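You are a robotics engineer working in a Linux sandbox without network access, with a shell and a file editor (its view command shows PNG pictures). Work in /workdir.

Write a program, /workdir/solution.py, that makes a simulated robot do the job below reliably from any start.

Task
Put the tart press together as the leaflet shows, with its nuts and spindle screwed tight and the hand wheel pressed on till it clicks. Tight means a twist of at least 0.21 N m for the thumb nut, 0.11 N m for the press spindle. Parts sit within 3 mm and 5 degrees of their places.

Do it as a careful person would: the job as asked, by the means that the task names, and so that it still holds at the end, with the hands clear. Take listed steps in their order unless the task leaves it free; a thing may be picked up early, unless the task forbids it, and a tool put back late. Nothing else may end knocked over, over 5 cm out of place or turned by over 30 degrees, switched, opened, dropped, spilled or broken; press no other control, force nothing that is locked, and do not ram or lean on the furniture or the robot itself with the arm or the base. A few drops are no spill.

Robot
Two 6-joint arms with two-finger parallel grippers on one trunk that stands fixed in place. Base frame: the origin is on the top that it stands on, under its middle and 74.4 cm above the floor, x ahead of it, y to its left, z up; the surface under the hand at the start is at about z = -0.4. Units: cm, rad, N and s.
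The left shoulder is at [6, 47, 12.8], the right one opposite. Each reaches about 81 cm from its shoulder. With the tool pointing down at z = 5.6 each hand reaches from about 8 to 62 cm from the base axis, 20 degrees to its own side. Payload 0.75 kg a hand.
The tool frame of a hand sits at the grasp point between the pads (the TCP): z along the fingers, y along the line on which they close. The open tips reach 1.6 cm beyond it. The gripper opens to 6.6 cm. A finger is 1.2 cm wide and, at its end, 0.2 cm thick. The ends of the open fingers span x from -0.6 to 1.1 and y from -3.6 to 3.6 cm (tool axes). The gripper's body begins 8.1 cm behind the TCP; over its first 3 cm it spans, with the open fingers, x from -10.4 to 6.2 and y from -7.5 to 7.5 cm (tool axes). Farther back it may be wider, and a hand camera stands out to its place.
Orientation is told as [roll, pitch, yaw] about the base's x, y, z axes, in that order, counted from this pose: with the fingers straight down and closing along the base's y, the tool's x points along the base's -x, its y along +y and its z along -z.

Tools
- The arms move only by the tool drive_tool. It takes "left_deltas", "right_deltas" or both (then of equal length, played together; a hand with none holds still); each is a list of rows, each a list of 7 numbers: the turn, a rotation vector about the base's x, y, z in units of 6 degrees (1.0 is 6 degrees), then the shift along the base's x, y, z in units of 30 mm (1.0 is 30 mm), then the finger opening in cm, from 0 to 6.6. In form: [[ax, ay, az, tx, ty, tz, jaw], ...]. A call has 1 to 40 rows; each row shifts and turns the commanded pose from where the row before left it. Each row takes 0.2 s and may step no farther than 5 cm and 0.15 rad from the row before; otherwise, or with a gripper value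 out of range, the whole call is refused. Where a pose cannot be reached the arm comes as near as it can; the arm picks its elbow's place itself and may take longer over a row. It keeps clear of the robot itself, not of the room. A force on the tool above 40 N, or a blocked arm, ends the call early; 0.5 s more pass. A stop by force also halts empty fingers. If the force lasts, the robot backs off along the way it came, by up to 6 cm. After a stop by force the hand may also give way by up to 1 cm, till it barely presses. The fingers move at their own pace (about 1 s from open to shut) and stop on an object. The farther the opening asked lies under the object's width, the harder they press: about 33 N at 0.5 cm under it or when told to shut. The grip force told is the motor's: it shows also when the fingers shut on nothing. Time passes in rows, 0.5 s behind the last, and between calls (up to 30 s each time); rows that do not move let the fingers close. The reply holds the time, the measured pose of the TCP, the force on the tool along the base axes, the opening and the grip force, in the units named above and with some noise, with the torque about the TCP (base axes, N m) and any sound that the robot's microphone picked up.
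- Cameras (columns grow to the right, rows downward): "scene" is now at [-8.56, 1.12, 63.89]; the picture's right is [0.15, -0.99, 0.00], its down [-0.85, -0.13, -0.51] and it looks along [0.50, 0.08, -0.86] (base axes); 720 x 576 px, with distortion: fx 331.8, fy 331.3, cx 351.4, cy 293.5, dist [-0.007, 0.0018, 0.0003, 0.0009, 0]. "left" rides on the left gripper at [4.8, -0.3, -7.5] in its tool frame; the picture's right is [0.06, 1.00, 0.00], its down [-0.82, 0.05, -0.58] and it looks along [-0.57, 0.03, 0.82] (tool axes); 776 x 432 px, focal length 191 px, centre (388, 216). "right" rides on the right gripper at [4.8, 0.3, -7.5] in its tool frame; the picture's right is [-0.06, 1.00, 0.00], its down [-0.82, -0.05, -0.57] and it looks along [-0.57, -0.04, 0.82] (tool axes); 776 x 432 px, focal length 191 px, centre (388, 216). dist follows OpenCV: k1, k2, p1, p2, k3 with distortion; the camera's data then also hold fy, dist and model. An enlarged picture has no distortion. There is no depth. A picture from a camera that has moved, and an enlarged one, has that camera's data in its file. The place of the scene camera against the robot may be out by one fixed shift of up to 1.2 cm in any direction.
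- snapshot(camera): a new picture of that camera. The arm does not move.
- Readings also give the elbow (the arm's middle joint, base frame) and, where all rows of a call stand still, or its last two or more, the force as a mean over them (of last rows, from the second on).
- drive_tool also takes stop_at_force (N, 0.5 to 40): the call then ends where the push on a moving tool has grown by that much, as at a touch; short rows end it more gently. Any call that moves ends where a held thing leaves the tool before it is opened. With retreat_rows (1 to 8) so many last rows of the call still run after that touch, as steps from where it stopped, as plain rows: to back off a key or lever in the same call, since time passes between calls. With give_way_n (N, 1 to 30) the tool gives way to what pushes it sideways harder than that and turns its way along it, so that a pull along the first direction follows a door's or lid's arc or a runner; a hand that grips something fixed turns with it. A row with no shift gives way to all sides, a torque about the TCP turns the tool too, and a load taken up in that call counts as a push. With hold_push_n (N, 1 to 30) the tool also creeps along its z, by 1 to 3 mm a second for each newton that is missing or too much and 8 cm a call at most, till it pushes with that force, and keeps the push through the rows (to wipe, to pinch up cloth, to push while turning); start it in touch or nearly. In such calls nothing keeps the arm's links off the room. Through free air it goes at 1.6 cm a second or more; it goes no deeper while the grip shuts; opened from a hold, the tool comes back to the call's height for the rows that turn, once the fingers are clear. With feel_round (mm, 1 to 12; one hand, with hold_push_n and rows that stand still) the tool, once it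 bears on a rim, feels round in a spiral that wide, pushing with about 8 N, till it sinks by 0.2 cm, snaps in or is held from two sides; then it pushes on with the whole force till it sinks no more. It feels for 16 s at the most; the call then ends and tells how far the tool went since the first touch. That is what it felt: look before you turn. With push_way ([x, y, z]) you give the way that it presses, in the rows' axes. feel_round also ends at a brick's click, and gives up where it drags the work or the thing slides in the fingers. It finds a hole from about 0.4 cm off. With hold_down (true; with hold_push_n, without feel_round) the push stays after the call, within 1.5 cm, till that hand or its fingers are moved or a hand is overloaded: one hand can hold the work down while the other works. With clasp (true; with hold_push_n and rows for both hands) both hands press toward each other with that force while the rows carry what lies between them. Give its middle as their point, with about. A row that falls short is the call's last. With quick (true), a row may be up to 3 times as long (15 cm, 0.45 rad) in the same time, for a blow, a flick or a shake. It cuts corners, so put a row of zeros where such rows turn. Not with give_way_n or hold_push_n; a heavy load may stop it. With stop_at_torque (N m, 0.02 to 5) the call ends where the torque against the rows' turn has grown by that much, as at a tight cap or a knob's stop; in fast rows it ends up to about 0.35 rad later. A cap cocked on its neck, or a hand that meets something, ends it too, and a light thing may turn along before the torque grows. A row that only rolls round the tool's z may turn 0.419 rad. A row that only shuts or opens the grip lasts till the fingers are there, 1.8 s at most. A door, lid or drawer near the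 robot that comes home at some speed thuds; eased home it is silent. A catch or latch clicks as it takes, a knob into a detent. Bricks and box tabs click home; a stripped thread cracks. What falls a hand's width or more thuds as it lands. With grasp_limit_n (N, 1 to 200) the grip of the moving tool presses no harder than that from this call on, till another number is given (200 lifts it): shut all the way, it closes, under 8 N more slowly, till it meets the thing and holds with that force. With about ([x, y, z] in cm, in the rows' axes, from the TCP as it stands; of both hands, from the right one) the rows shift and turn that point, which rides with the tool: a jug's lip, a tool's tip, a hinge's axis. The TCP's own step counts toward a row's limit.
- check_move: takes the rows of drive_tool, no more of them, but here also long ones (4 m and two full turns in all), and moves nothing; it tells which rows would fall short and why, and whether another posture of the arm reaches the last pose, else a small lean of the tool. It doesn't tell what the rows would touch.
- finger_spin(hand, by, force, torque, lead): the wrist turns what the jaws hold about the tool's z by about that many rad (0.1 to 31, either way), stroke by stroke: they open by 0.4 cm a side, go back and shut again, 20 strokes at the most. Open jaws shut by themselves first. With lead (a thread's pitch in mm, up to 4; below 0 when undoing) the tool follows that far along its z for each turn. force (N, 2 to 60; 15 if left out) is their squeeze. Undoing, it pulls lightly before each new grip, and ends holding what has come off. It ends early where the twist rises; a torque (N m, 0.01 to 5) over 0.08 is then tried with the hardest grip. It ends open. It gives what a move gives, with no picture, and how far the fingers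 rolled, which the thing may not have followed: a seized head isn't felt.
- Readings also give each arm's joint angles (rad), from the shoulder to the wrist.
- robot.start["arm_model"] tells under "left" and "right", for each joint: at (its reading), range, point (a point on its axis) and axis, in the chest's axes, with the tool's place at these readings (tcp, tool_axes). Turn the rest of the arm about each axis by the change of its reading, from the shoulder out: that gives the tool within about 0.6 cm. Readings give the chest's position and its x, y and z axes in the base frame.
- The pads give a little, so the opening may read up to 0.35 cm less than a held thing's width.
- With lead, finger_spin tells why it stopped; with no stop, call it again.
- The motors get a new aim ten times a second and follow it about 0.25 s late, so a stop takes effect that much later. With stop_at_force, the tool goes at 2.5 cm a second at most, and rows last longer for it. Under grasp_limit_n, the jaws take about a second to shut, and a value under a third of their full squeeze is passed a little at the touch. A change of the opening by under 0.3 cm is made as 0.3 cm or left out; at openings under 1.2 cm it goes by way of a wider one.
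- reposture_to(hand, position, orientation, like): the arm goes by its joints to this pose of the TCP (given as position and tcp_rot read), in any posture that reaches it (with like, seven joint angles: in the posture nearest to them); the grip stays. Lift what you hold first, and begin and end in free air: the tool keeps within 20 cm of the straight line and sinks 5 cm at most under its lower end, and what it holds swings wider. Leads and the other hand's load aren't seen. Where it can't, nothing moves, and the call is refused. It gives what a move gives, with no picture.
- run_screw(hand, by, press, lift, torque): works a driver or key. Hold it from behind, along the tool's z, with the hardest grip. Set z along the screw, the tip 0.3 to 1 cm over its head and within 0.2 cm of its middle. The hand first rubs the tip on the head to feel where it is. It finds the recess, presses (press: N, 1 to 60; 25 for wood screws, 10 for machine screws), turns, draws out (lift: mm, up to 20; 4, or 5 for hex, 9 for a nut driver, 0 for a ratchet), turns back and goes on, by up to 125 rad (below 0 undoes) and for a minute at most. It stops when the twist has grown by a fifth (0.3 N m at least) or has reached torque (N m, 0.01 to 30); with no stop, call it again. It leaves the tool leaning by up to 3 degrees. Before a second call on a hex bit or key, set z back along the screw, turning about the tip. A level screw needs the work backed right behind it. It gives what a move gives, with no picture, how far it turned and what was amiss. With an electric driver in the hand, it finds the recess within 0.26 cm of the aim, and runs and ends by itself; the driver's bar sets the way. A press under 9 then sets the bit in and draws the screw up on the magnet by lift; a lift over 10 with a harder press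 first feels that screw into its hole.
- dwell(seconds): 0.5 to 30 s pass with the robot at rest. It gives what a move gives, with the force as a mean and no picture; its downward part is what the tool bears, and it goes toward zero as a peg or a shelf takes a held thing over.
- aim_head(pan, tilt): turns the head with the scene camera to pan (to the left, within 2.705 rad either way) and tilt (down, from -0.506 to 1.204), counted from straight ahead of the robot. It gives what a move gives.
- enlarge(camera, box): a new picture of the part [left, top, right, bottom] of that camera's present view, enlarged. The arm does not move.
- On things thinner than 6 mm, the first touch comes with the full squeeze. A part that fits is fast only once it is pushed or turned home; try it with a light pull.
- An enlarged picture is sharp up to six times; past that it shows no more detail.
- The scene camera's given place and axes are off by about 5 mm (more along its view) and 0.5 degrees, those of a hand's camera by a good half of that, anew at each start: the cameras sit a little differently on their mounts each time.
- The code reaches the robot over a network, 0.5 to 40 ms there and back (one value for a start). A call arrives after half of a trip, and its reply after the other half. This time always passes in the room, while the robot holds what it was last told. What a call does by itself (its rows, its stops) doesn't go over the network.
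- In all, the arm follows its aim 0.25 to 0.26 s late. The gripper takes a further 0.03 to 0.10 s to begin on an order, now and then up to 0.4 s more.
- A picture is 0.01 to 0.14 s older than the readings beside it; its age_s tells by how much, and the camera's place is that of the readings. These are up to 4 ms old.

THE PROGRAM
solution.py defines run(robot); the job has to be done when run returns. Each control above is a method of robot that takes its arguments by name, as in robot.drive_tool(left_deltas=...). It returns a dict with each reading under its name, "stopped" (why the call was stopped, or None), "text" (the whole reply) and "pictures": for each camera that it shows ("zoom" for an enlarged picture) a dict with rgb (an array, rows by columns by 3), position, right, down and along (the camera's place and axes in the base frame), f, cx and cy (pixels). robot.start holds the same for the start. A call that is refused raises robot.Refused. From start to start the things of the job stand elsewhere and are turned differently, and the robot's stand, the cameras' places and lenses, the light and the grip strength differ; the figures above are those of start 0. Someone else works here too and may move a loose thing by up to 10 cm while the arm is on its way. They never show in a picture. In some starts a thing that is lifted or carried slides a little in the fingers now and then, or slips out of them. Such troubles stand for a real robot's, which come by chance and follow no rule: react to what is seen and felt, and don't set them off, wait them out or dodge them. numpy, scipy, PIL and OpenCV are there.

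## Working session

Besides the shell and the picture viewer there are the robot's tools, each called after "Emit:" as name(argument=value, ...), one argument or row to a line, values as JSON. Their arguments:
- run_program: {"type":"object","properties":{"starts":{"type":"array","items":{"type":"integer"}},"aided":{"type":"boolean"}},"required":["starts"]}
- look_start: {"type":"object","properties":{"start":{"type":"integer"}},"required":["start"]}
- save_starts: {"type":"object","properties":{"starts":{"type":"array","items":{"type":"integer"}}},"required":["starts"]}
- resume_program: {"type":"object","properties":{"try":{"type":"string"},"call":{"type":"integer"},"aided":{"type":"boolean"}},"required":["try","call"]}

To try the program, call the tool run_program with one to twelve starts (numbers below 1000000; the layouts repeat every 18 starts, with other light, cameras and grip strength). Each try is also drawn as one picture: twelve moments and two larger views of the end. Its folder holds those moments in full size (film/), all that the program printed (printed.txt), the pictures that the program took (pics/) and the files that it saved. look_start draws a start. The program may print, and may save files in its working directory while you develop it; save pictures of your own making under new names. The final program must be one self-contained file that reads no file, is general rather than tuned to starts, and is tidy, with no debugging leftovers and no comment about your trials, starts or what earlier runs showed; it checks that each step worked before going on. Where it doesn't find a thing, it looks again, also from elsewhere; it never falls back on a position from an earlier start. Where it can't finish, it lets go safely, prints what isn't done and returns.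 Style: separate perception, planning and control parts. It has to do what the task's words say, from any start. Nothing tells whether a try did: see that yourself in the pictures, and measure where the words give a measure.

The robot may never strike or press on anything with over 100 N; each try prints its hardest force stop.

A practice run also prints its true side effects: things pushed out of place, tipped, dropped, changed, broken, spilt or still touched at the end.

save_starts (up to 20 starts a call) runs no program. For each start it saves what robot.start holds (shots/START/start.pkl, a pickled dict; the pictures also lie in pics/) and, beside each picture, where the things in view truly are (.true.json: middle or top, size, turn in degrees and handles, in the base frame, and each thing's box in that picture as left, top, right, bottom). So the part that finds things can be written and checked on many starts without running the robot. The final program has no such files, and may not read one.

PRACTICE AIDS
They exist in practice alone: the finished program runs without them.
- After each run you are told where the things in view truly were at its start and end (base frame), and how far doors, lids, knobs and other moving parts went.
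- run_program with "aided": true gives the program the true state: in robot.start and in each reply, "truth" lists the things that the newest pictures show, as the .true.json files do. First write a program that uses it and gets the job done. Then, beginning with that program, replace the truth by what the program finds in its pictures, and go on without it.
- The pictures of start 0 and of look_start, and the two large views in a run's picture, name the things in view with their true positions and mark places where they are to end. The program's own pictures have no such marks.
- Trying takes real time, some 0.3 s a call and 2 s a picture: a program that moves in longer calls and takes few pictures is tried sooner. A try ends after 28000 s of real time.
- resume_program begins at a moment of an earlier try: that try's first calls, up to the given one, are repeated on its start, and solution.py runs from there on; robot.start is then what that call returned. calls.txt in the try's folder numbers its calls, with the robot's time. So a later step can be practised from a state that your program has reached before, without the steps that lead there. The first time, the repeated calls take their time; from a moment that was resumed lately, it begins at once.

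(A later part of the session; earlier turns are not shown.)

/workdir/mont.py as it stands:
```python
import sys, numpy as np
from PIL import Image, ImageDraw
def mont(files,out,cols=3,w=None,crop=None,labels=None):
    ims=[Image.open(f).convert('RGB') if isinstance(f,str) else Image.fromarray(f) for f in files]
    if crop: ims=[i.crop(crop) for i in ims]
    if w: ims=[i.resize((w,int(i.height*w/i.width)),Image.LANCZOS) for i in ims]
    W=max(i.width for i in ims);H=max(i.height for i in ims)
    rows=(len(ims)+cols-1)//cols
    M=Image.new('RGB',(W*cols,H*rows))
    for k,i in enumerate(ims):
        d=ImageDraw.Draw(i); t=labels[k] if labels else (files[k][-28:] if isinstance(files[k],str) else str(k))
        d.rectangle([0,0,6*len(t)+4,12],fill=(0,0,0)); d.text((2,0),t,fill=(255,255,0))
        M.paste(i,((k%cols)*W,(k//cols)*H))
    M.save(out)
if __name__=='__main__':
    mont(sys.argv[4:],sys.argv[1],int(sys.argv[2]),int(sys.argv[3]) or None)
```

```bash
cd /workdir && ls && wc -l src/* dev/* && cat src/a_head.py src/b_shapes.py
```

```text
dev
mont.py
pics
runs
shots
solution.py
src
start0
    99 src/a_head.py
   182 src/b_shapes.py
    81 src/c_parts.py
    60 src/d_arm.py
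   103 src/e_picture.py
    41 dev/base0.py
    68 dev/cal0.py
    27 dev/cal1.py
    47 dev/cal2.py
    15 dev/cal3.py
    55 dev/cal4.py
    26 dev/carve.py
    21 dev/e1.py
    25 dev/e2.py
    36 dev/e3.py
    20 dev/e4.py
    21 dev/e5.py
    16 dev/e6.py
     4 dev/fing.pkl
    10 dev/fing.py
    44 dev/fing2.py
    16 dev/fr.py
    14 dev/fr2.py
    17 dev/fr3.py
    32 dev/geo.py
   521 dev/hand0.pkl
   576 dev/hand1.pkl
   499 dev/hand2.pkl
    62 dev/kin1.py
    12 dev/kin2.py
     0 dev/scene0.pkl
   134 dev/scene1.pkl
   137 dev/scene2.pkl
  3021 total
"""Puts the tart press together as its leaflet shows.

Lengths are in cm, angles in rad.  A pose is a 4 x 4 matrix.
"""
import functools
import itertools

import cv2
import numpy as np
from scipy.spatial.transform import Rotation

cv2.setNumThreads(1)

HANDS = ("left", "right")
UP = np.array([0.0, 0.0, 1.0])
FINGERS_DOWN = np.diag([-1.0, 1.0, -1.0])


# ======================================================================
# Geometry
# ======================================================================

def unit(v):
    return v / np.maximum(np.linalg.norm(v, axis=-1, keepdims=True), 1e-12)


def rotation(vector):
    return cv2.Rodrigues(np.array(vector, float))[0]


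def rotation_vector(matrix):
    return Rotation.from_matrix(matrix).as_rotvec()


def turn_between(a, b):
    """The shortest rotation that takes direction a to direction b."""
    axis = np.cross(a, b)
    return rotation(unit(axis) * np.arctan2(np.linalg.norm(axis), np.dot(a, b)))


def angle_between(a, b):
    return float(np.arctan2(np.linalg.norm(np.cross(a, b)), np.dot(a, b)))


def wrapped(angle, period=2 * np.pi):
    return (angle + period / 2) % period - period / 2


def pose(position=(0, 0, 0), axes=None):
    result = np.eye(4)
    result[:3, 3] = position
    if axes is not None:
        result[:3, :3] = axes
    return result


def upright(position, yaw=0.0):
    return pose(position, rotation(UP * yaw))


def yaw_of(frame):
    return float(np.arctan2(frame[1, 0], frame[0, 0]))


def inverse(frame):
    return pose(-frame[:3, :3].T @ frame[:3, 3], frame[:3, :3].T)


def carried(frame, points):
    return np.asarray(points, float) @ frame[:3, :3].T + frame[:3, 3]


def shifted(frame, shift):
    return pose(frame[:3, 3] + shift, frame[:3, :3])


def raised(frame, height):
    return shifted(frame, UP * height)


def nudged(frame, twist):
    """The frame, shifted by twist[:3] and turned by twist[3:] in its own axes."""
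    return frame @ pose(twist[:3], rotation(twist[3:]))


def twist_between(a, b):
    """The twist that nudges frame a into frame b."""
    step = inverse(a) @ b
    return np.r_[step[:3, 3], rotation_vector(step[:3, :3])]


def turned_about(frame, point, turn):
    return pose(point + turn @ (frame[:3, 3] - point), turn @ frame[:3, :3])


def flat_distance(a, b):
    return float(np.hypot(a[0] - b[0], a[1] - b[1]))


class Lathe:
    """A solid of revolution about the upright line through (x, 0).

    The profile lists (radius, height) with the material on its left.  An edge
    is a row of eleven numbers: place, direction, outward direction, weight, and
    roughness, which is how far flutes, coils or threads stray from the profile.
    """

    def __init__(self, profile, x=0.0, rough=0.0, creases=True):
        self.profile = np.array(profile, float)
        self.origin = np.array([x, 0.0, 0.0])
        self.rough = rough
        self.creases = creases
        along = unit(np.diff(self.profile, axis=0))
        self.normals = np.stack([along[:, 1], -along[:, 0]], 1)

    def edges(self, eye, spacing):
        eye = eye - self.origin
        rows = np.concatenate(list(self._rings(eye, spacing)) + list(self._flanks(eye, spacing)))
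        rows[:, :3] += self.origin
        return rows

    def _rings(self, eye, spacing):
        last = len(self.normals) - 1
        for i, (radius, height) in enumerate(self.profile):
            if radius < 0.05:
                continue
            count = int(np.clip(2 * np.pi * round(radius, 1) / spacing, 12, 120))
            angle = (np.arange(count) + 0.5 * i) * 2 * np.pi / count
            out = np.stack([np.cos(angle), np.sin(angle), 0 * angle], 1)
            points = out * radius + UP * height
            faces = [out * n[0] + UP * n[1] for n in self.normals[[max(i - 1, 0), min(i, last)]]]
            tangents = np.stack([-out[:, 1], out[:, 0], out[:, 2]], 1)
            yield edge_rows(points, tangents, faces, eye, self.rough, self.creases)

    def _flanks(self, eye, spacing):
        reach, bearing = max(np.hypot(eye[0], eye[1]), 1e-6), np.arctan2(eye[1], eye[0])
        for a, b, normal in zip(self.profile, self.profile[1:], self.normals):
            length = round(float(np.hypot(*(b - a))), 1)
            if normal[0] < 0.3 or length < 0.3:
                continue
            cosine = (a[0] - (eye[2] - a[1]) * normal[1] / normal[0]) / reach
            if abs(cosine) >= 1:
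                continue
            count = max(2, int(length / spacing))
            section = a + (b - a) * ((np.arange(count) + 0.5) / count)[:, None]
            for side in (-1, 1):
                angle = bearing + side * np.arccos(cosine)
                plane = np.array([[np.cos(angle), np.sin(angle), 0], UP])
                rest = np.r_[unit(b - a) @ plane, normal @ plane, 1.0, self.rough]
                yield np.hstack([section @ plane, np.tile(rest, (count, 1))])

    def hides(self, points, eye):
        start = (points - self.origin)[:, None]
        ray = (eye - points)[:, None]
        a, b = self.profile[:-1], self.profile[1:]
        level = np.abs(b[:, 1] - a[:, 1]) < 1e-6
        with np.errstate(all="ignore"):
            t = (a[level, 1] - start[..., 2]) / ray[..., 2]
            radius = np.hypot(start[..., 0] + t * ray[..., 0], start[..., 1] + t * ray[..., 1])
            hit = ((t > 0) & (t < 1) & ((radius - a[level, 0]) * (radius - b[level, 0]) < 0)).any(1)
            a, b = a[~level], b[~level]
            slope = (b[:, 0] - a[:, 0]) / (b[:, 1] - a[:, 1])
            radius, growth = a[:, 0] + slope * (start[..., 2] - a[:, 1]), slope * ray[..., 2]
            square = ray[..., 0] ** 2 + ray[..., 1] ** 2 - growth ** 2
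            linear = start[..., 0] * ray[..., 0] + start[..., 1] * ray[..., 1] - radius * growth
            root = np.sqrt(linear ** 2 - square * (start[..., 0] ** 2 + start[..., 1] ** 2 - radius ** 2))
            for t in ((-linear - root) / square, (-linear + root) / square):
                height = start[..., 2] + t * ray[..., 2]
                hit |= ((t > 0) & (t < 1) & ((height - a[:, 1]) * (height - b[:, 1]) < 0)).any(1)
        return hit

    def skin(self, spacing):
        """Points all over the surface."""
        rings = []
        for a, b in zip(self.profile, self.profile[1:]):
            for radius, height in np.linspace(a, b, 2 + int(np.hypot(*(b - a)) / spacing)):
                angle = np.linspace(0, 2 * np.pi, 6 + int(2 * np.pi * radius / spacing), endpoint=False)
                rings.append(np.stack([radius * np.cos(angle), radius * np.sin(angle), height + 0 * angle], 1))
        return np.concatenate(rings) + self.origin


class Slab:
    """A flat bar along x with rounded corners, bevelled edges and holes (x, radius)."""

    def __init__(self, length, width, height, corner, bevel, holes=()):
        self.half = np.array([length / 2, width / 2])
        self.height, self.corner, self.bevel, self.holes = height, corner, bevel, holes

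    def _outline(self, spacing):
        points, normals = [], []
        inner = self.half - self.corner
        centres = inner * np.array([[1, 1], [-1, 1], [-1, -1], [1, -1]])
        for i, centre in enumerate(centres):
            count = max(1, int(round(self.corner, 1) * np.pi / 2 / spacing))
            angle = (i + (np.arange(count) + 0.5) / count) * np.pi / 2
            normals.append(np.stack([np.cos(angle), np.sin(angle)], 1))
            points.append(centre + self.corner * normals[-1])
            count = max(2, int(2 * round(self.half[i % 2], 0) / spacing))
            share = ((np.arange(count) + 0.5) / count)[:, None]
            normals.append(np.tile([np.cos((i + 1) * np.pi / 2), np.sin((i + 1) * np.pi / 2)], (count, 1)))
            points.append(centre + share * (centres[(i + 1) % 4] - centre) + self.corner * normals[-1])
        return [np.pad(np.concatenate(rows), ((0, 0), (0, 1))) for rows in (points, normals)]

    def edges(self, eye, spacing):
        points, out = self._outline(spacing)
        tangents = np.stack([-out[:, 1], out[:, 0], out[:, 2]], 1)
        faces = [0 * out - UP, unit(out - UP), out, unit(out + UP), 0 * out + UP]
        levels = ((self.bevel, 0), (0, self.bevel), (0, self.height - self.bevel), (self.bevel, self.height))
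        return np.concatenate([edge_rows(points - inset * out + UP * height, tangents, faces[i:i + 2], eye)
                               for i, (inset, height) in enumerate(levels)])

    def _covers(self, places):
        beyond = np.maximum(np.abs(places[..., :2]) - (self.half - self.corner), 0)
        inside = np.hypot(beyond[..., 0], beyond[..., 1]) < self.corner - self.bevel
        for x, radius in self.holes:
            inside &= np.hypot(places[..., 0] - x, places[..., 1]) > radius
        return inside

    def hides(self, points, eye):
        ray = eye - points
        with np.errstate(all="ignore"):
            low, high = (np.r_[-self.half, 0] - points) / ray, (np.r_[self.half, self.height] - points) / ray
        enter = np.maximum(np.minimum(low, high).max(1), 0)
        leave = np.minimum(np.maximum(low, high).min(1), 1)
        hit = enter < leave
        t = enter[hit, None] + (leave - enter)[hit, None] * np.linspace(0.01, 0.99, 5)
        hit[hit] = self._covers(points[hit, None] + t[..., None] * ray[hit, None]).any(1)
        return hit

    def skin(self, spacing):
        xs, ys = (np.linspace(-half, half, 2 + int(2 * half / spacing)) for half in self.half)
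        top = np.array([(x, y, self.height) for x in xs for y in ys])
        outline = self._outline(spacing)[0]
        return np.concatenate([top[self._covers(top)], outline, outline + UP * self.height])


CREASE_WEIGHT = 0.3


def edge_rows(points, tangents, faces, eye, rough=0.0, creases=True):
    """Rows for an edge between two faces.  Outlines weigh more than creases."""
    shown = sum(((eye - points) * face).sum(1) > 0 for face in faces)
    weights = np.array([0.0, 1.0, CREASE_WEIGHT * creases])[shown]
    return np.column_stack([points, tangents, unit(faces[0] + faces[1]), weights, rough + 0 * weights])[weights > 0]


class Shape:
    """A rigid thing made of lathes and slabs, standing on z = 0."""

    def __init__(self, *solids):
        self.solids = solids
        skin = np.concatenate([solid.skin(0.7) for solid in solids])
        self.skin = skin[np.unique(np.round(skin / 0.35), axis=0, return_index=True)[1]]
        self.height = float(skin[:, 2].max())
        self.radius = float(np.hypot(skin[:, 0], skin[:, 1]).max())
        self.middle = UP * self.height / 2
        self.bound = float(np.linalg.norm(skin - self.middle, axis=1).max())
        self.round = not any(isinstance(solid, Slab) for solid in solids)

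    def edges(self, eye, spacing):
        return np.concatenate([solid.edges(eye, spacing) for solid in self.solids])

    def hides(self, points, eye):
        ray = eye - points
        t = np.clip(((self.middle - points) * ray).sum(1) / (ray * ray).sum(1), 0, 1)
        near = np.flatnonzero(np.linalg.norm(points + t[:, None] * ray - self.middle, axis=1) < self.bound)
        hidden = np.zeros(len(points), bool)
        for solid in self.solids:
            if len(near):
                hit = solid.hides(points[near], eye)
                hidden[near[hit]] = True
                near = near[~hit]
        return hidden


def bore(x, radius, low, high, chamfer):
    """The wall of a hole with chamfered mouths."""
    return Lathe([(radius + chamfer, high), (radius, high - chamfer), (radius, low + chamfer),
                  (radius + chamfer, low)], x)
```

```bash
cd /workdir && cat src/c_parts.py src/d_arm.py src/e_picture.py
```

```text
# ======================================================================
# The kit
# ======================================================================

PILLARS, SEATS = (-9.7, 9.7), (-3.7, 3.7)
SHOULDER_TOP, STUD_TOP = 14.05, 16.7


def drilled(length, width, height, holes, chamfer=0.08):
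    slab = Slab(length, width, height, 0.64, 0.02, [(x, radius + chamfer + 0.02) for x, radius in holes])
    return [slab] + [bore(x, radius, 0, height, chamfer) for x, radius in holes]


SHAPES = {
    "base": Shape(
        Slab(25, 11, 2.12, 0.3, 0.14, [(x, 1.05) for x in SEATS]),
        *[Lathe([(2.76, 2.12), (2.76, 2.8), (1.09, 2.8), (1.0, 2.7), (1.0, 1.85), (0, 1.85)], x) for x in SEATS],
        *[Lathe([(0.8, 2.12), (0.8, SHOULDER_TOP - 0.1), (0.7, SHOULDER_TOP), (0, SHOULDER_TOP)], x) for x in PILLARS],
        *[Lathe([(0.39, SHOULDER_TOP), (0.39, STUD_TOP - 0.1), (0.29, STUD_TOP), (0, STUD_TOP)], x, 0.015)
          for x in PILLARS]),
    "peg": Shape(Lathe([(0, 0), (0.8, 0), (0.94, 0.14), (0.94, 1.61), (0.8, 1.75), (0, 1.75)])),
    "die": Shape(Lathe([(1.0, 0), (2.72, 0), (2.8, 0.08), (2.8, 2.57), (2.76, 2.61), (2.44, 2.61), (1.7, 1.22),
                        (1.14, 1.22), (1.0, 1.08), (1.0, 0)])),
    "tin": Shape(Lathe([(0, 0), (1.6, 0), (2.66, 2.07), (1.55, 0.08), (0, 0.08)], rough=0.06)),
    "spring": Shape(Lathe([(0.95, 0), (1.25, 0), (1.4, 0.15), (1.4, 6.75), (1.25, 6.9), (1.1, 6.9), (0.95, 6.75),
                           (0.95, 0)], rough=0.05, creases=False)),
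    "plate": Shape(*drilled(23.22, 5.62, 1.2, [(x, 1.22) for x in PILLARS] + [(x, 2.22) for x in SEATS])),
    "bush": Shape(Lathe([(0.85, 0), (0.95, 0), (1.04, 0.1), (1.04, 1.2), (1.45, 1.2), (1.45, 2.2), (0.95, 2.2),
                         (0.85, 2.1), (0.85, 0)])),
    "punch": Shape(Lathe([(0, 0), (1.39, 0), (2.15, 1.7), (2.15, 3.52), (2.6, 3.52), (2.6, 4.52), (0.6, 4.52),
                          (0.6, 5.4), (0.5, 5.5), (0, 5.5)])),
    "bar": Shape(*drilled(11.01, 2.81, 1.2, [(x, 0.67) for x in SEATS])),
    "bridge": Shape(*drilled(23.21, 3.61, 1.6, [(x, 0.45) for x in PILLARS]),
                    Lathe([(1.5, 1.6), (1.5, 2.34), (1.44, 2.4), (0.74, 2.4), (0.64, 2.3), (0.64, 1.6)])),
    "nut": Shape(Lathe([(0, 0), (0.9, 0), (0.9, 0.35), (1.46, 0.35), (1.46, 1.57), (0, 1.57)], rough=0.05),
                 Lathe([(0.46, 1.58), (0.38, 1.575)])),
    "spindle": Shape(Lathe([(0, 0), (0.46, 0), (0.56, 0.1), (0.56, 4.4)], rough=0.04),
                     Lathe([(0, 4.4), (1.39, 4.4), (1.39, 5.8), (0, 5.8)], rough=0.02),
                     Lathe([(0.5, 5.8), (0.5, 6.9), (0.4, 7.0), (0, 7.0)])),
    "wheel": Shape(Lathe([(0, 0), (1.37, 0), (1.37, 1.5)]),
                   Lathe([(0, 1.5), (2.76, 1.5), (2.76, 2.4), (2.46, 2.7), (1.95, 2.7), (1.75, 2.33), (0, 2.33)],
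                         rough=0.05)),
    "block": Shape(*drilled(6.02, 6.02, 2.9, [(0, 0.7)])),
}

COUNTS = {"base": 1, "peg": 2, "die": 2, "tin": 2, "spring": 2, "plate": 1, "bush": 2, "punch": 2, "bar": 1,
          "bridge": 1, "nut": 2, "spindle": 1, "wheel": 1, "block": 1}


# ======================================================================
# The robot's build
# ======================================================================

# Sections of a finger in tool axes: z, least and most x, and its inner and outer y beyond half the opening.
FINGER_SECTIONS = np.array([(1.62, -0.23, 0.8, 0.0, 0.2), (-3.4, -2.0, 1.9, 0.4, 2.4),
                            (-4.6, -2.6, 2.6, 0.4, 2.7), (-7.3, -2.7, 2.5, 0.4, 2.95)])
# A finger's outline as the hand's camera sees it, and the stretches of it that serve as landmarks.
FINGER_OUTLINE = np.array([(1.91, 2.6, -4.0), (0.762, 0.169, 1.684), (0.8, -0.019, 1.603),
                           (-0.226, -0.008, 1.638), (-2.216, 0.544, -4.0)])
FINGER_STRETCHES = ((0, 0.45, 0.97, 18), (2, 0.15, 0.85, 7), (3, 0.03, 0.6, 18))
# Boxes of the gripper's body in tool axes: rail, back plate, camera, camera housing and its bracket, motors.
BODY_BOXES = (((-2.0, -7.6, -10), (2.3, 7.6, -7.2)), ((-3.3, -5.0, -10), (2.9, 5.0, -9.3)),
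              ((2.3, -1.4, -9.2), (6.3, 1.4, -6.9)), ((-11.4, -2.2, -13.7), (-6.5, 2.2, -9.3)),
              ((-6.5, -2.0, -13.5), (-4.0, 2.0, -11.0)), ((-4.1, -2.2, -17), (3.0, 2.2, -9.3)))


def finger_pieces(opening):
    """The corners of the convex pieces of both fingers."""
    return [np.array([(x, side * (opening / 2 + y), s[0]) for s in pair for x in s[1:3] for y in s[3:]])
            for side in (-1, 1) for pair in zip(FINGER_SECTIONS, FINGER_SECTIONS[1:])]


def finger_edges(opening):
    rows = []
    for i, first, last, count in FINGER_STRETCHES:
        a, b = FINGER_OUTLINE[i:i + 2] + (0, opening / 2, 0)
        for share, mirror in itertools.product(np.linspace(first, last, count), ((1, 1, 1), (1, -1, 1))):
            rows.append(np.r_[(a + share * (b - a)) * mirror, unit(b - a) * mirror, 0, 0, 0, 1, 0])
    return np.array(rows)


def about_y(angle):
    c, s = np.cos(angle), np.sin(angle)
    return np.array([[c, 0, s], [0, 1, 0], [-s, 0, c]])


def about_z(angle):
    c, s = np.cos(angle), np.sin(angle)
    return np.array([[c, -s, 0], [s, c, 0], [0, 0, 1]])


class Arm:
    """The kinematics of one arm.  Both arms count their six angles the same way."""

    def __init__(self, start, hand):
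        model = start["arm_model"][hand]
        points = np.array(model["point"]) + start["chest position"]
        self.shoulder = points[1]
        upper, fore = points[3] - points[1], points[5] - points[3]
        self.upper, self.fore = np.linalg.norm(upper), np.linalg.norm(fore)
        self.tool = np.linalg.norm(np.array(model["tcp"]) - model["point"][5])
        self.kink = model["at"][3] - angle_between(upper, fore)
        self.limits = np.array(model["range"])[[0, 1, 3, 4, 5, 6]]

    def links(self, angles):
        """The tool's pose, and a point on each joint's axis with that axis."""
        waist = about_z(angles[0])
        forearm = waist @ about_y(angles[1] + angles[2]) @ about_z(angles[3])
        tool = forearm @ about_y(angles[4]) @ about_z(angles[5])
        elbow = self.shoulder + self.upper * waist @ about_y(angles[1] + self.kink)[:, 2]
        wrist = elbow + self.fore * forearm[:, 2]
        points = np.array([self.shoulder, self.shoulder, elbow, wrist, wrist, wrist])
        axes = np.array([UP, waist[:, 1], waist[:, 1], forearm[:, 2], forearm[:, 1], tool[:, 2]])
        return pose(wrist + self.tool * tool[:, 2], tool), points, axes

    def forward(self, angles):
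        return self.links(angles)[0]

    def jacobian(self, angles):
        tool, points, axes = self.links(angles)
        return np.vstack([np.cross(axes, tool[:3, 3] - points).T, axes.T])

    def solve(self, tool):
        """The angles for a pose of the tool, elbow up and wrist bent; None beyond reach."""
        wrist = tool[:3, 3] - self.tool * tool[:3, 2] - self.shoulder
        cosine = (wrist @ wrist - self.upper ** 2 - self.fore ** 2) / (2 * self.upper * self.fore)
        if abs(cosine) >= 1:
            return None
        bend, waist = np.arccos(cosine), np.arctan2(wrist[1], wrist[0])
        lean = (np.arctan2(np.hypot(wrist[0], wrist[1]), wrist[2])
                - np.arctan2(self.fore * np.sin(bend), self.upper + self.fore * cosine))
        rest = (about_z(waist) @ about_y(lean + bend)).T @ tool[:3, :3]
        return np.array([waist, lean - self.kink, bend + self.kink, np.arctan2(rest[1, 2], rest[0, 2]),
                         np.arccos(np.clip(rest[2, 2], -1, 1)), np.arctan2(rest[2, 1], -rest[2, 0])])


def read_tool(reply, hand):
    """The tool's pose as the motors tell it."""
    return pose(reply[hand + "_position"], Rotation.from_euler("xyz", reply[hand + "_tcp_rot"]).as_matrix() @ FINGERS_DOWN)


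# ======================================================================
# Perception: pictures
# ======================================================================

class Picture:
    """A picture without distortion, and where its camera is said to be."""

    def __init__(self, camera, data):
        self.camera, self.rgb, self.focal = camera, np.asarray(data["rgb"], np.uint8), float(data["f"])
        self.centre = np.array([data["cx"], data["cy"]]) - 0.5
        self.size = np.array(self.rgb.shape[1::-1])
        u, _, v = np.linalg.svd(np.array([data["right"], data["down"], data["along"]]).T)
        self.stated = pose(data["position"], u @ v)
        self.covered = np.zeros(self.rgb.shape[:2], np.uint8)

    def tones(self):
        """The smoothed colours, with more contrast in the dark."""
        return cv2.GaussianBlur(np.sqrt(self.rgb.astype(np.float32) + 12) * 20, (0, 0), 0.7)

    def grain(self):
        steps = np.linalg.norm(self.tones[::5, 2::5][:, :self.size[0] // 5] - self.tones[::5, 1::5][:, :self.size[0] // 5],
                               axis=2)
        return max(float(np.median(steps)), 0.8)

    def pixels(self, points):
        """Where points, given in the camera's axes, are in the picture."""
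        return self.centre + self.focal * points[..., :2] / np.maximum(points[..., 2:], 0.3)

    def rays(self, pixels):
        flat = (np.asarray(pixels, float) - self.centre) / self.focal
        return np.concatenate([flat, np.ones_like(flat[..., :1])], -1)

    def cells(self, pixels):
        """Row and column of pixels, and whether these show the scene rather than the robot."""
        whole = np.rint(pixels).astype(np.int32)
        column, row = np.clip(whole[..., 0], 2, self.size[0] - 3), np.clip(whole[..., 1], 2, self.size[1] - 3)
        return row, column, (column == whole[..., 0]) & (row == whole[..., 1]) & (self.covered[row, column] == 0)

    def cover(self, corners, margin):
        """Marks a convex piece of the robot, given in the camera's axes."""
        if corners[:, 2].max() > 0.3:
            hull = cv2.convexHull(np.clip(self.pixels(corners), -2e4, 2e4).astype(np.int32))
            cv2.fillConvexPoly(self.covered, hull, 1)
            cv2.polylines(self.covered, [hull], True, 1, max(1, int(2 * margin * self.focal)))

    def edges_across(self, pixels, normals, reach, any_slant):
        """The clearest edges along each normal: their offsets in pixels and their strengths from 0 to 1."""
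        steps = np.arange(-reach - 1, reach + 1.1, 0.5)
        lines = pixels[:, None] + steps[:, None] * normals[:, None]
        aside = 1.3 * normals[:, None, ::-1] * (1, -1)
        left, middle, right = (cv2.remap(self.tones, (lines + side * aside).astype(np.float32), None, cv2.INTER_CUBIC,
                                         borderMode=cv2.BORDER_REPLICATE) for side in (-1, 0, 1))
        mean = (left + middle + right) / 3
        across = np.linalg.norm(mean[:, 2:] - mean[:, :-2], axis=2)
        along = np.linalg.norm(right - left, axis=2)[:, 2:-2] / 2.6
        before, peak, after = across[:, :-2], across[:, 1:-1], across[:, 2:]
        clear = np.maximum(peak / self.grain - 1.6, 0)
        slant = np.where(any_slant, 1.3, 0.55)[:, None]
        strengths = ((peak >= before) & (peak > after) & (along < slant * peak + self.grain)) * clear / (clear + 3)
        offsets = steps[2:-2] + 0.25 * (before - after) / np.minimum(before - 2 * peak + after, -1e-3)
        best = np.argsort(-strengths / (1 + (steps[2:-2] / reach) ** 2), axis=1)[:, :4]
        return np.take_along_axis(offsets, best, 1), np.take_along_axis(strengths, best, 1)

    def edge_layers(self, slack):
        """For eight directions: how clear an edge of that direction lies within slack pixels."""
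        best = np.zeros(self.rgb.shape[:2] + (3,), np.float32)
        for channel in cv2.split(self.tones):
            dx, dy = (cv2.Sobel(channel, -1, i, 1 - i, scale=0.125) for i in (1, 0))
            best += cv2.merge([dx * dx + dy * dy, dx * dx - dy * dy, 2 * dx * dy])
        slope = np.sqrt(best[..., 0])
        clear = np.maximum((slope - 0.8 * cv2.blur(slope, (7, 7))) / self.grain - 0.8, 0)
        strength = (255 * clear / (clear + 1.5)).astype(np.uint8)
        direction = (cv2.phase(best[..., 1].copy(), best[..., 2].copy()) * 4 / np.pi).astype(np.uint8) % 8
        disc = cv2.getStructuringElement(cv2.MORPH_ELLIPSE, (2 * slack + 1, 2 * slack + 1))
        return np.stack([cv2.blur(cv2.dilate(strength * ((direction == i) | (direction == (i - 1) % 8)), disc),
                                  (slack | 1, slack | 1)) for i in range(8)])


def layer_of(normals):
    return np.rint(np.arctan2(normals[..., 1], normals[..., 0]) * 8 / np.pi).astype(int) % 8


class Outline:
    """The edges of one body that a picture should show, and how they move when the body is nudged."""

    def __init__(self, picture, seen, edges):
        points = carried(seen, edges[:, :3])
        self.pixels = picture.pixels(points)
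        tangents = unit(picture.pixels(carried(seen, edges[:, :3] + 0.01 * edges[:, 3:6])) - self.pixels)
        self.normals = tangents[:, ::-1] * (-1, 1)
        scale = picture.focal / points[:, 2]
        self.weights, self.rough = edges[:, 9], edges[:, 10] > 0
        self.blur = np.sqrt(0.4 ** 2 + (edges[:, 10] ** 2 + 0.008 ** 2) * scale ** 2)
        lens = np.zeros((len(points), 2, 3))
        lens[:, 0, 0] = lens[:, 1, 1] = 1
        lens[:, :, 2] = -points[:, :2] / points[:, 2:]
        lens = scale[:, None, None] * lens @ seen[:3, :3]
        self.flow = np.concatenate([lens, np.cross(edges[:, None, :3], lens)], 2)
        self.slopes = np.einsum("ni,nij->nj", self.normals, self.flow)
```

```bash
cd /workdir && cat dev/base0.py dev/e6.py; ls runs/008_start1 runs/008_start1/pics; cat runs/008_start1/pics/*002*.json; python mont.py /tmp/m1.png 3 600 $(ls runs/008_start1/pics/*zoom*.png); tail -3 /tmp/mem.txt
```

```text
import numpy as np, pickle, time, json
from scipy.spatial.transform import Rotation as Rot
R0=np.diag([-1.,1,-1])
class Bot:
    def __init__(s,robot):
        s.r=robot; s.last=robot.start; s.log=[]; s.jaw={'left':robot.start['left_grip_width'],'right':robot.start['right_grip_width']}
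        s.cmd={h:s.pose(h) for h in ('left','right')}; s.n=0
    def call(s,name,**k):
        t=time.time(); r=getattr(s.r,name)(**k); s.n+=1
        if 'left_position' in r: s.last=r
        d={a:b for a,b in r.items() if a!='pictures'}; d['n']=s.n; d['name']=name; d['real']=time.time()-t
        d['args']={a:b for a,b in k.items() if 'deltas' not in a}
        d['state']={a:b for a,b in s.last.items() if a not in('pictures','truth','text')}
        d['cams']={c:{a:b for a,b in p.items() if a!='rgb'} for c,p in r.get('pictures',{}).items()}
        s.log.append(d); return r
    def save(s): pickle.dump(s.log,open('log.pkl','wb'))
    def pose(s,h):
        return np.array(s.last[h+'_position'],float), Rot.from_euler('xyz',s.last[h+'_tcp_rot']).as_matrix()@R0
    def rows(s,h,p,R,jaw,step=3.,ang=.13,n=None):
        p0,Rc=s.cmd[h]; dp=np.array(p,float)-p0; w=Rot.from_matrix(R@Rc.T).as_rotvec()
        n=n or max(1,int(np.ceil(max(np.linalg.norm(dp)/step,np.linalg.norm(w)/ang))))
        return [[*(w/n/np.radians(6)),*(dp/n/3),jaw]]*n
    def go(s,h,p=None,R=None,jaw=None,step=3.,hold=0,**k):
        if p is None:p=s.cmd[h][0]
        if R is None:R=s.cmd[h][1]
        if jaw is not None: s.jaw[h]=jaw
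        rows=s.rows(h,p,R,s.jaw[h],step)+[[0,0,0,0,0,0,s.jaw[h]]]*hold
        rows=[[float(x) for x in r] for r in rows]
        for i in range(0,len(rows),40): r=s.call('drive_tool',**{h+'_deltas':rows[i:i+40]},**k)
        s.cmd[h]=(np.array(p,float),R)
        if r['stopped']: print('STOPPED',r['stopped']); s.cmd[h]=s.pose(h)
        return r
def down(yaw=0,pitch=0,roll=0):
    return Rot.from_euler('xyz',[roll,pitch,yaw]).as_matrix()@R0
def proj(c,P):
    d=np.array(P,float)-c['position']; z=d@c['along']
    return np.stack([c['cx']+c['f']*(d@c['right'])/z,c['cy']+c['f']*(d@c['down'])/z],-1)
def zbox(cam,u,v,z=6):
    W,H=(720,576) if cam=='scene' else (776,432)
    w,h=W/z,H/z; l=min(max(u-w/2,0),W-w); t=min(max(v-h/2,0),H-h)
    return [int(round(l)),int(round(t)),int(round(l+w)),int(round(t+h))]
import pickle,time
def run(robot):
    R={}
    for h,sg in (('left',1),('right',-1)):
        arm=Arm(robot.start,h); q0=arm.solve(read_tool(robot.start,h))
        at=lambda az,r,z: arm.solve(pose([*(arm.shoulder[:2]+r*np.array([np.cos(az),np.sin(az)])),z],about_z(az)@FINGERS_DOWN))
        q1=at(q0[0],22,27); q2=at(-sg*2.45,24,22)
        Ts=[arm.forward(a) for a in np.r_[np.linspace(q0,q1,18),np.linspace(q1,q2,22)]]
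        R[h+'_deltas']=[[*map(float,rotation_vector(b[:3,:3]@a[:3,:3].T)/np.radians(6)),*map(float,(b-a)[:3,3]/3),6.6] for a,b in zip(Ts,Ts[1:])]
    r=robot.drive_tool(**R)
    if r['stopped']: print(r['stopped'])
    r=robot.aim_head(pan=.3,tilt=1.05); r={a:b for a,b in r.items() if a!='pictures'}
    robot.snapshot(camera='scene'); P=[]
    for t in (105,290):
        for l in (15,245,475): P.append(robot.enlarge(camera='scene',box=[l,t,l+240,t+192])['pictures']['zoom']['f'])
    pickle.dump(r,open('log.pkl','wb')); print(time.strftime('%X'))
runs/008_start1:
calls.txt
film
film.png
log.pkl
pics
printed.txt
solution.py

runs/008_start1/pics:
000_left.json
000_left.png
000_right.json
000_right.png
000_scene.json
000_scene.png
004_scene.json
004_scene.png
005_zoom.json
005_zoom.png
006_zoom.json
006_zoom.png
007_zoom.json
007_zoom.png
008_zoom.json
008_zoom.png
009_zoom.json
009_zoom.png
010_zoom.json
010_zoom.png
322 317 313 527 513 523 575 642 615 570 639 501 457 352 344 319 343 345 335 326 321 320 320 319 319 320 319 319 319 319 319 319 319 319 319 319 319 319 319 319 cat: 'runs/008_start1/pics/*002*.json': No such file or directory
```

View /tmp/m1.png

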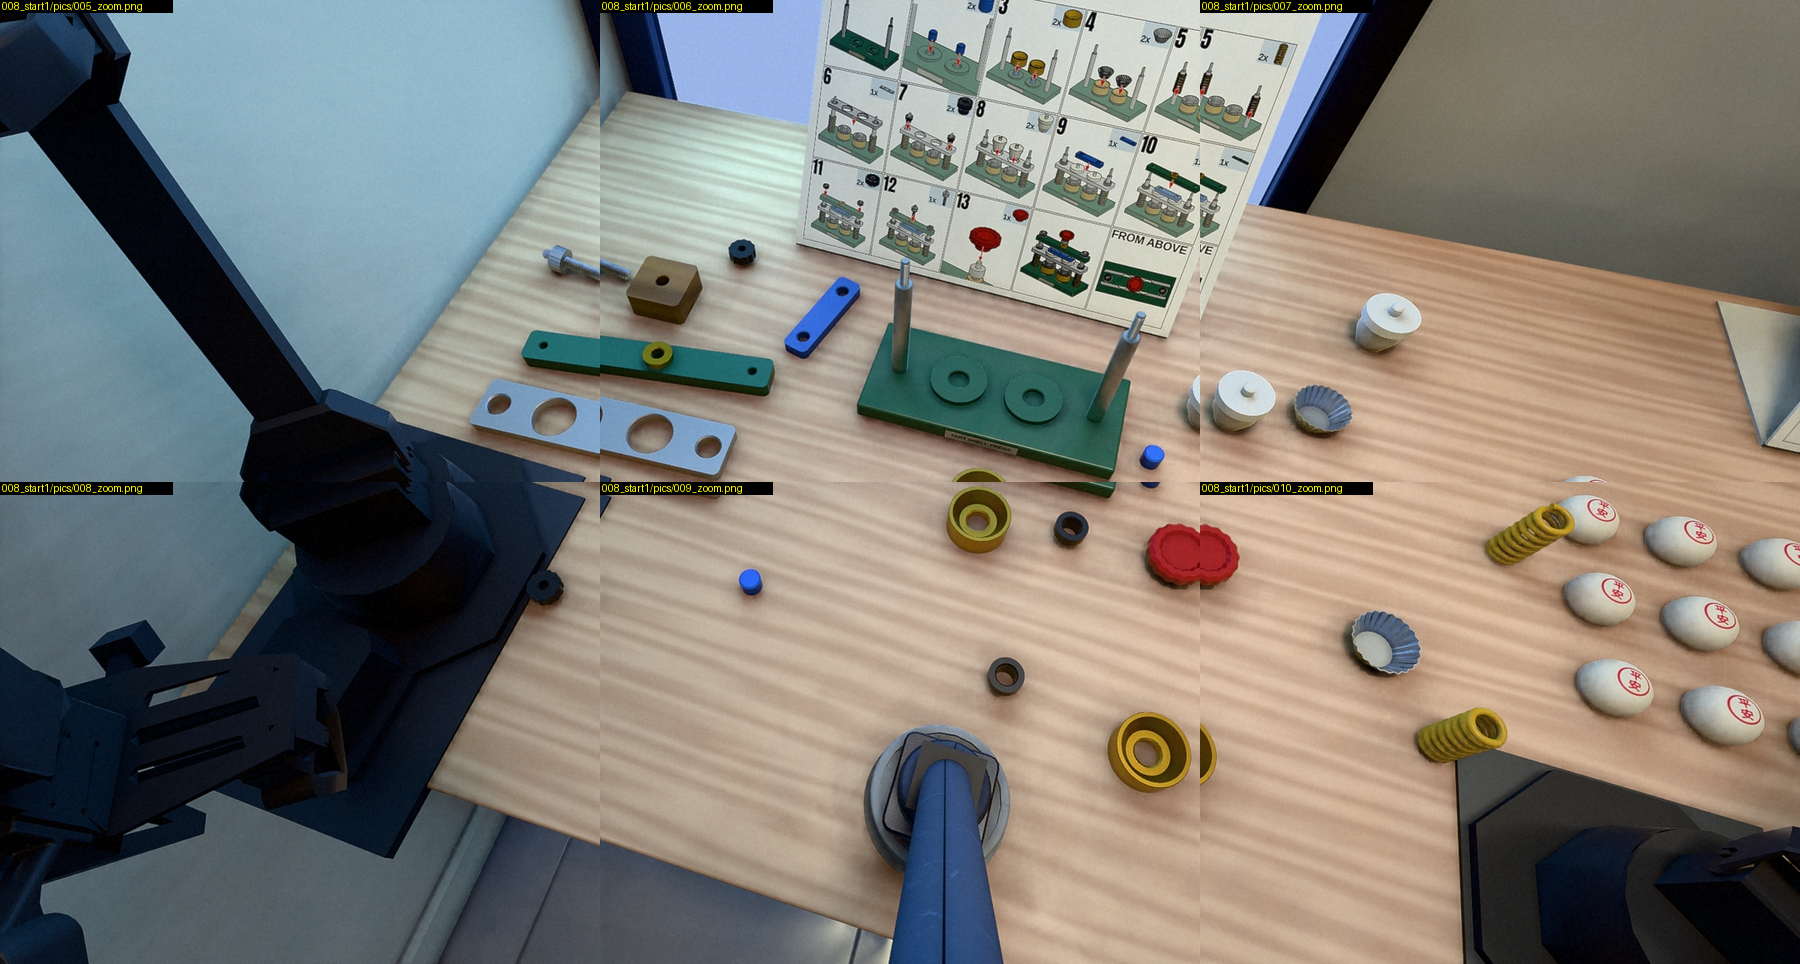

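```bash
cd /workdir && for i in 004_scene 005_zoom 006_zoom 010_zoom; do python -c "
import json;d=json.load(open('runs/008_start1/pics/$i.json'));print({k:v for k,v in d.items()})"; done; python -c "
import pickle;r=pickle.load(open('runs/008_start1/log.pkl','rb'));print([k for k in r]); print(r['truth'][:2] if 'truth' in r else None)
s=pickle.load(open('shots/1/start.pkl','rb'));print([k for k in s]); print({k:v for k,v in s['pictures']['left'].items() if k!='rgb'})"; ls shots/1/pics; cat mont.py
```

```text
{'position': [-8.92, 2.19, 63.78], 'right': [0.2952, -0.9554, 0.0], 'down': [-0.8291, -0.2561, -0.4971], 'along': [0.4749, 0.1467, -0.8677], 'f': 304.1, 'cx': 351.4, 'cy': 293.5, 'fy': 303.6, 'dist': [-0.007, 0.0018, 0.0003, 0.0009, 0], 'model': 'radial', 'age_s': 0.035}
{'position': [-8.92, 2.19, 63.78], 'right': [0.2952, -0.9554, 0.0], 'down': [-0.829, -0.2561, -0.4971], 'along': [0.4749, 0.1467, -0.8677], 'f': 899.6, 'cx': 1005.4, 'cy': 566.0, 'age_s': 0.022}
{'position': [-8.92, 2.19, 63.78], 'right': [0.2952, -0.9554, 0.0], 'down': [-0.829, -0.2561, -0.4971], 'along': [0.4749, 0.1467, -0.8677], 'f': 909.2, 'cx': 319.7, 'cy': 567.5, 'age_s': 0.029}
{'position': [-8.92, 2.19, 63.78], 'right': [0.2952, -0.9554, 0.0], 'down': [-0.829, -0.2562, -0.4971], 'along': [0.4749, 0.1468, -0.8677], 'f': 908.0, 'cx': -369.0, 'cy': 11.9, 'age_s': 0.016}
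['stopped', 'text', 'time_s', 'left_position', 'left_tcp_rot', 'left_ft_force', 'left_wrist_torque', 'left_grip_width', 'left_grip_force', 'left_joint angles', 'left_elbow', 'right_position', 'right_tcp_rot', 'right_ft_force', 'right_wrist_torque', 'right_grip_width', 'right_grip_force', 'right_joint angles', 'right_elbow', 'chest position', 'chest axes', 'head pan, tilt', 'truth']
[{'name': 'tart press base', 'centre': [36.1, 3.9, 8.1], 'size': [25.0, 11.0, 16.7], 'yaw': -90.0, 'tilt': 0, 'foot_top_z': [-0.3, 16.4]}, {'name': 'centring peg', 'centre': [12.5, 20.2, 0.6], 'size': [1.9, 1.9, 1.8], 'yaw': 163.0, 'tilt': 0, 'foot_top_z': [-0.3, 1.5]}]
['stopped', 'text', 'time_s', 'left_position', 'left_tcp_rot', 'left_ft_force', 'left_wrist_torque', 'left_grip_width', 'left_grip_force', 'left_joint angles', 'left_elbow', 'right_position', 'right_tcp_rot', 'right_ft_force', 'right_wrist_torque', 'right_grip_width', 'right_grip_force', 'right_joint angles', 'right_elbow', 'chest position', 'chest axes', 'head pan, tilt', 'pictures', 'arm_model']
{'position': array([29.46,  9.51, 29.46]), 'right': array([-0.0589,  0.9981,  0.0138]), 'down': array([0.8225, 0.0406, 0.5672]), 'along': array([ 0.5656,  0.0446, -0.8234]), 'f': 191.2, 'cx': 388.0, 'cy': 216.0, 'age_s': 0.037}
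000_left.json
000_left.png
000_left.true.json
000_right.json
000_right.png
000_right.true.json
000_scene.json
000_scene.png
000_scene.true.json
import sys, numpy as np
from PIL import Image, ImageDraw
def mont(files,out,cols=3,w=None,crop=None,labels=None):
    ims=[Image.open(f).convert('RGB') if isinstance(f,str) else Image.fromarray(f) for f in files]
    if crop: ims=[i.crop(crop) for i in ims]
    if w: ims=[i.resize((w,int(i.height*w/i.width)),Image.LANCZOS) for i in ims]
    W=max(i.width for i in ims);H=max(i.height for i in ims)
    rows=(len(ims)+cols-1)//cols
    M=Image.new('RGB',(W*cols,H*rows))
    for k,i in enumerate(ims):
        d=ImageDraw.Draw(i); t=labels[k] if labels else (files[k][-28:] if isinstance(files[k],str) else str(k))
        d.rectangle([0,0,6*len(t)+4,12],fill=(0,0,0)); d.text((2,0),t,fill=(255,255,0))
        M.paste(i,((k%cols)*W,(k//cols)*H))
    M.save(out)
if __name__=='__main__':
    mont(sys.argv[4:],sys.argv[1],int(sys.argv[2]),int(sys.argv[3]) or None)
```

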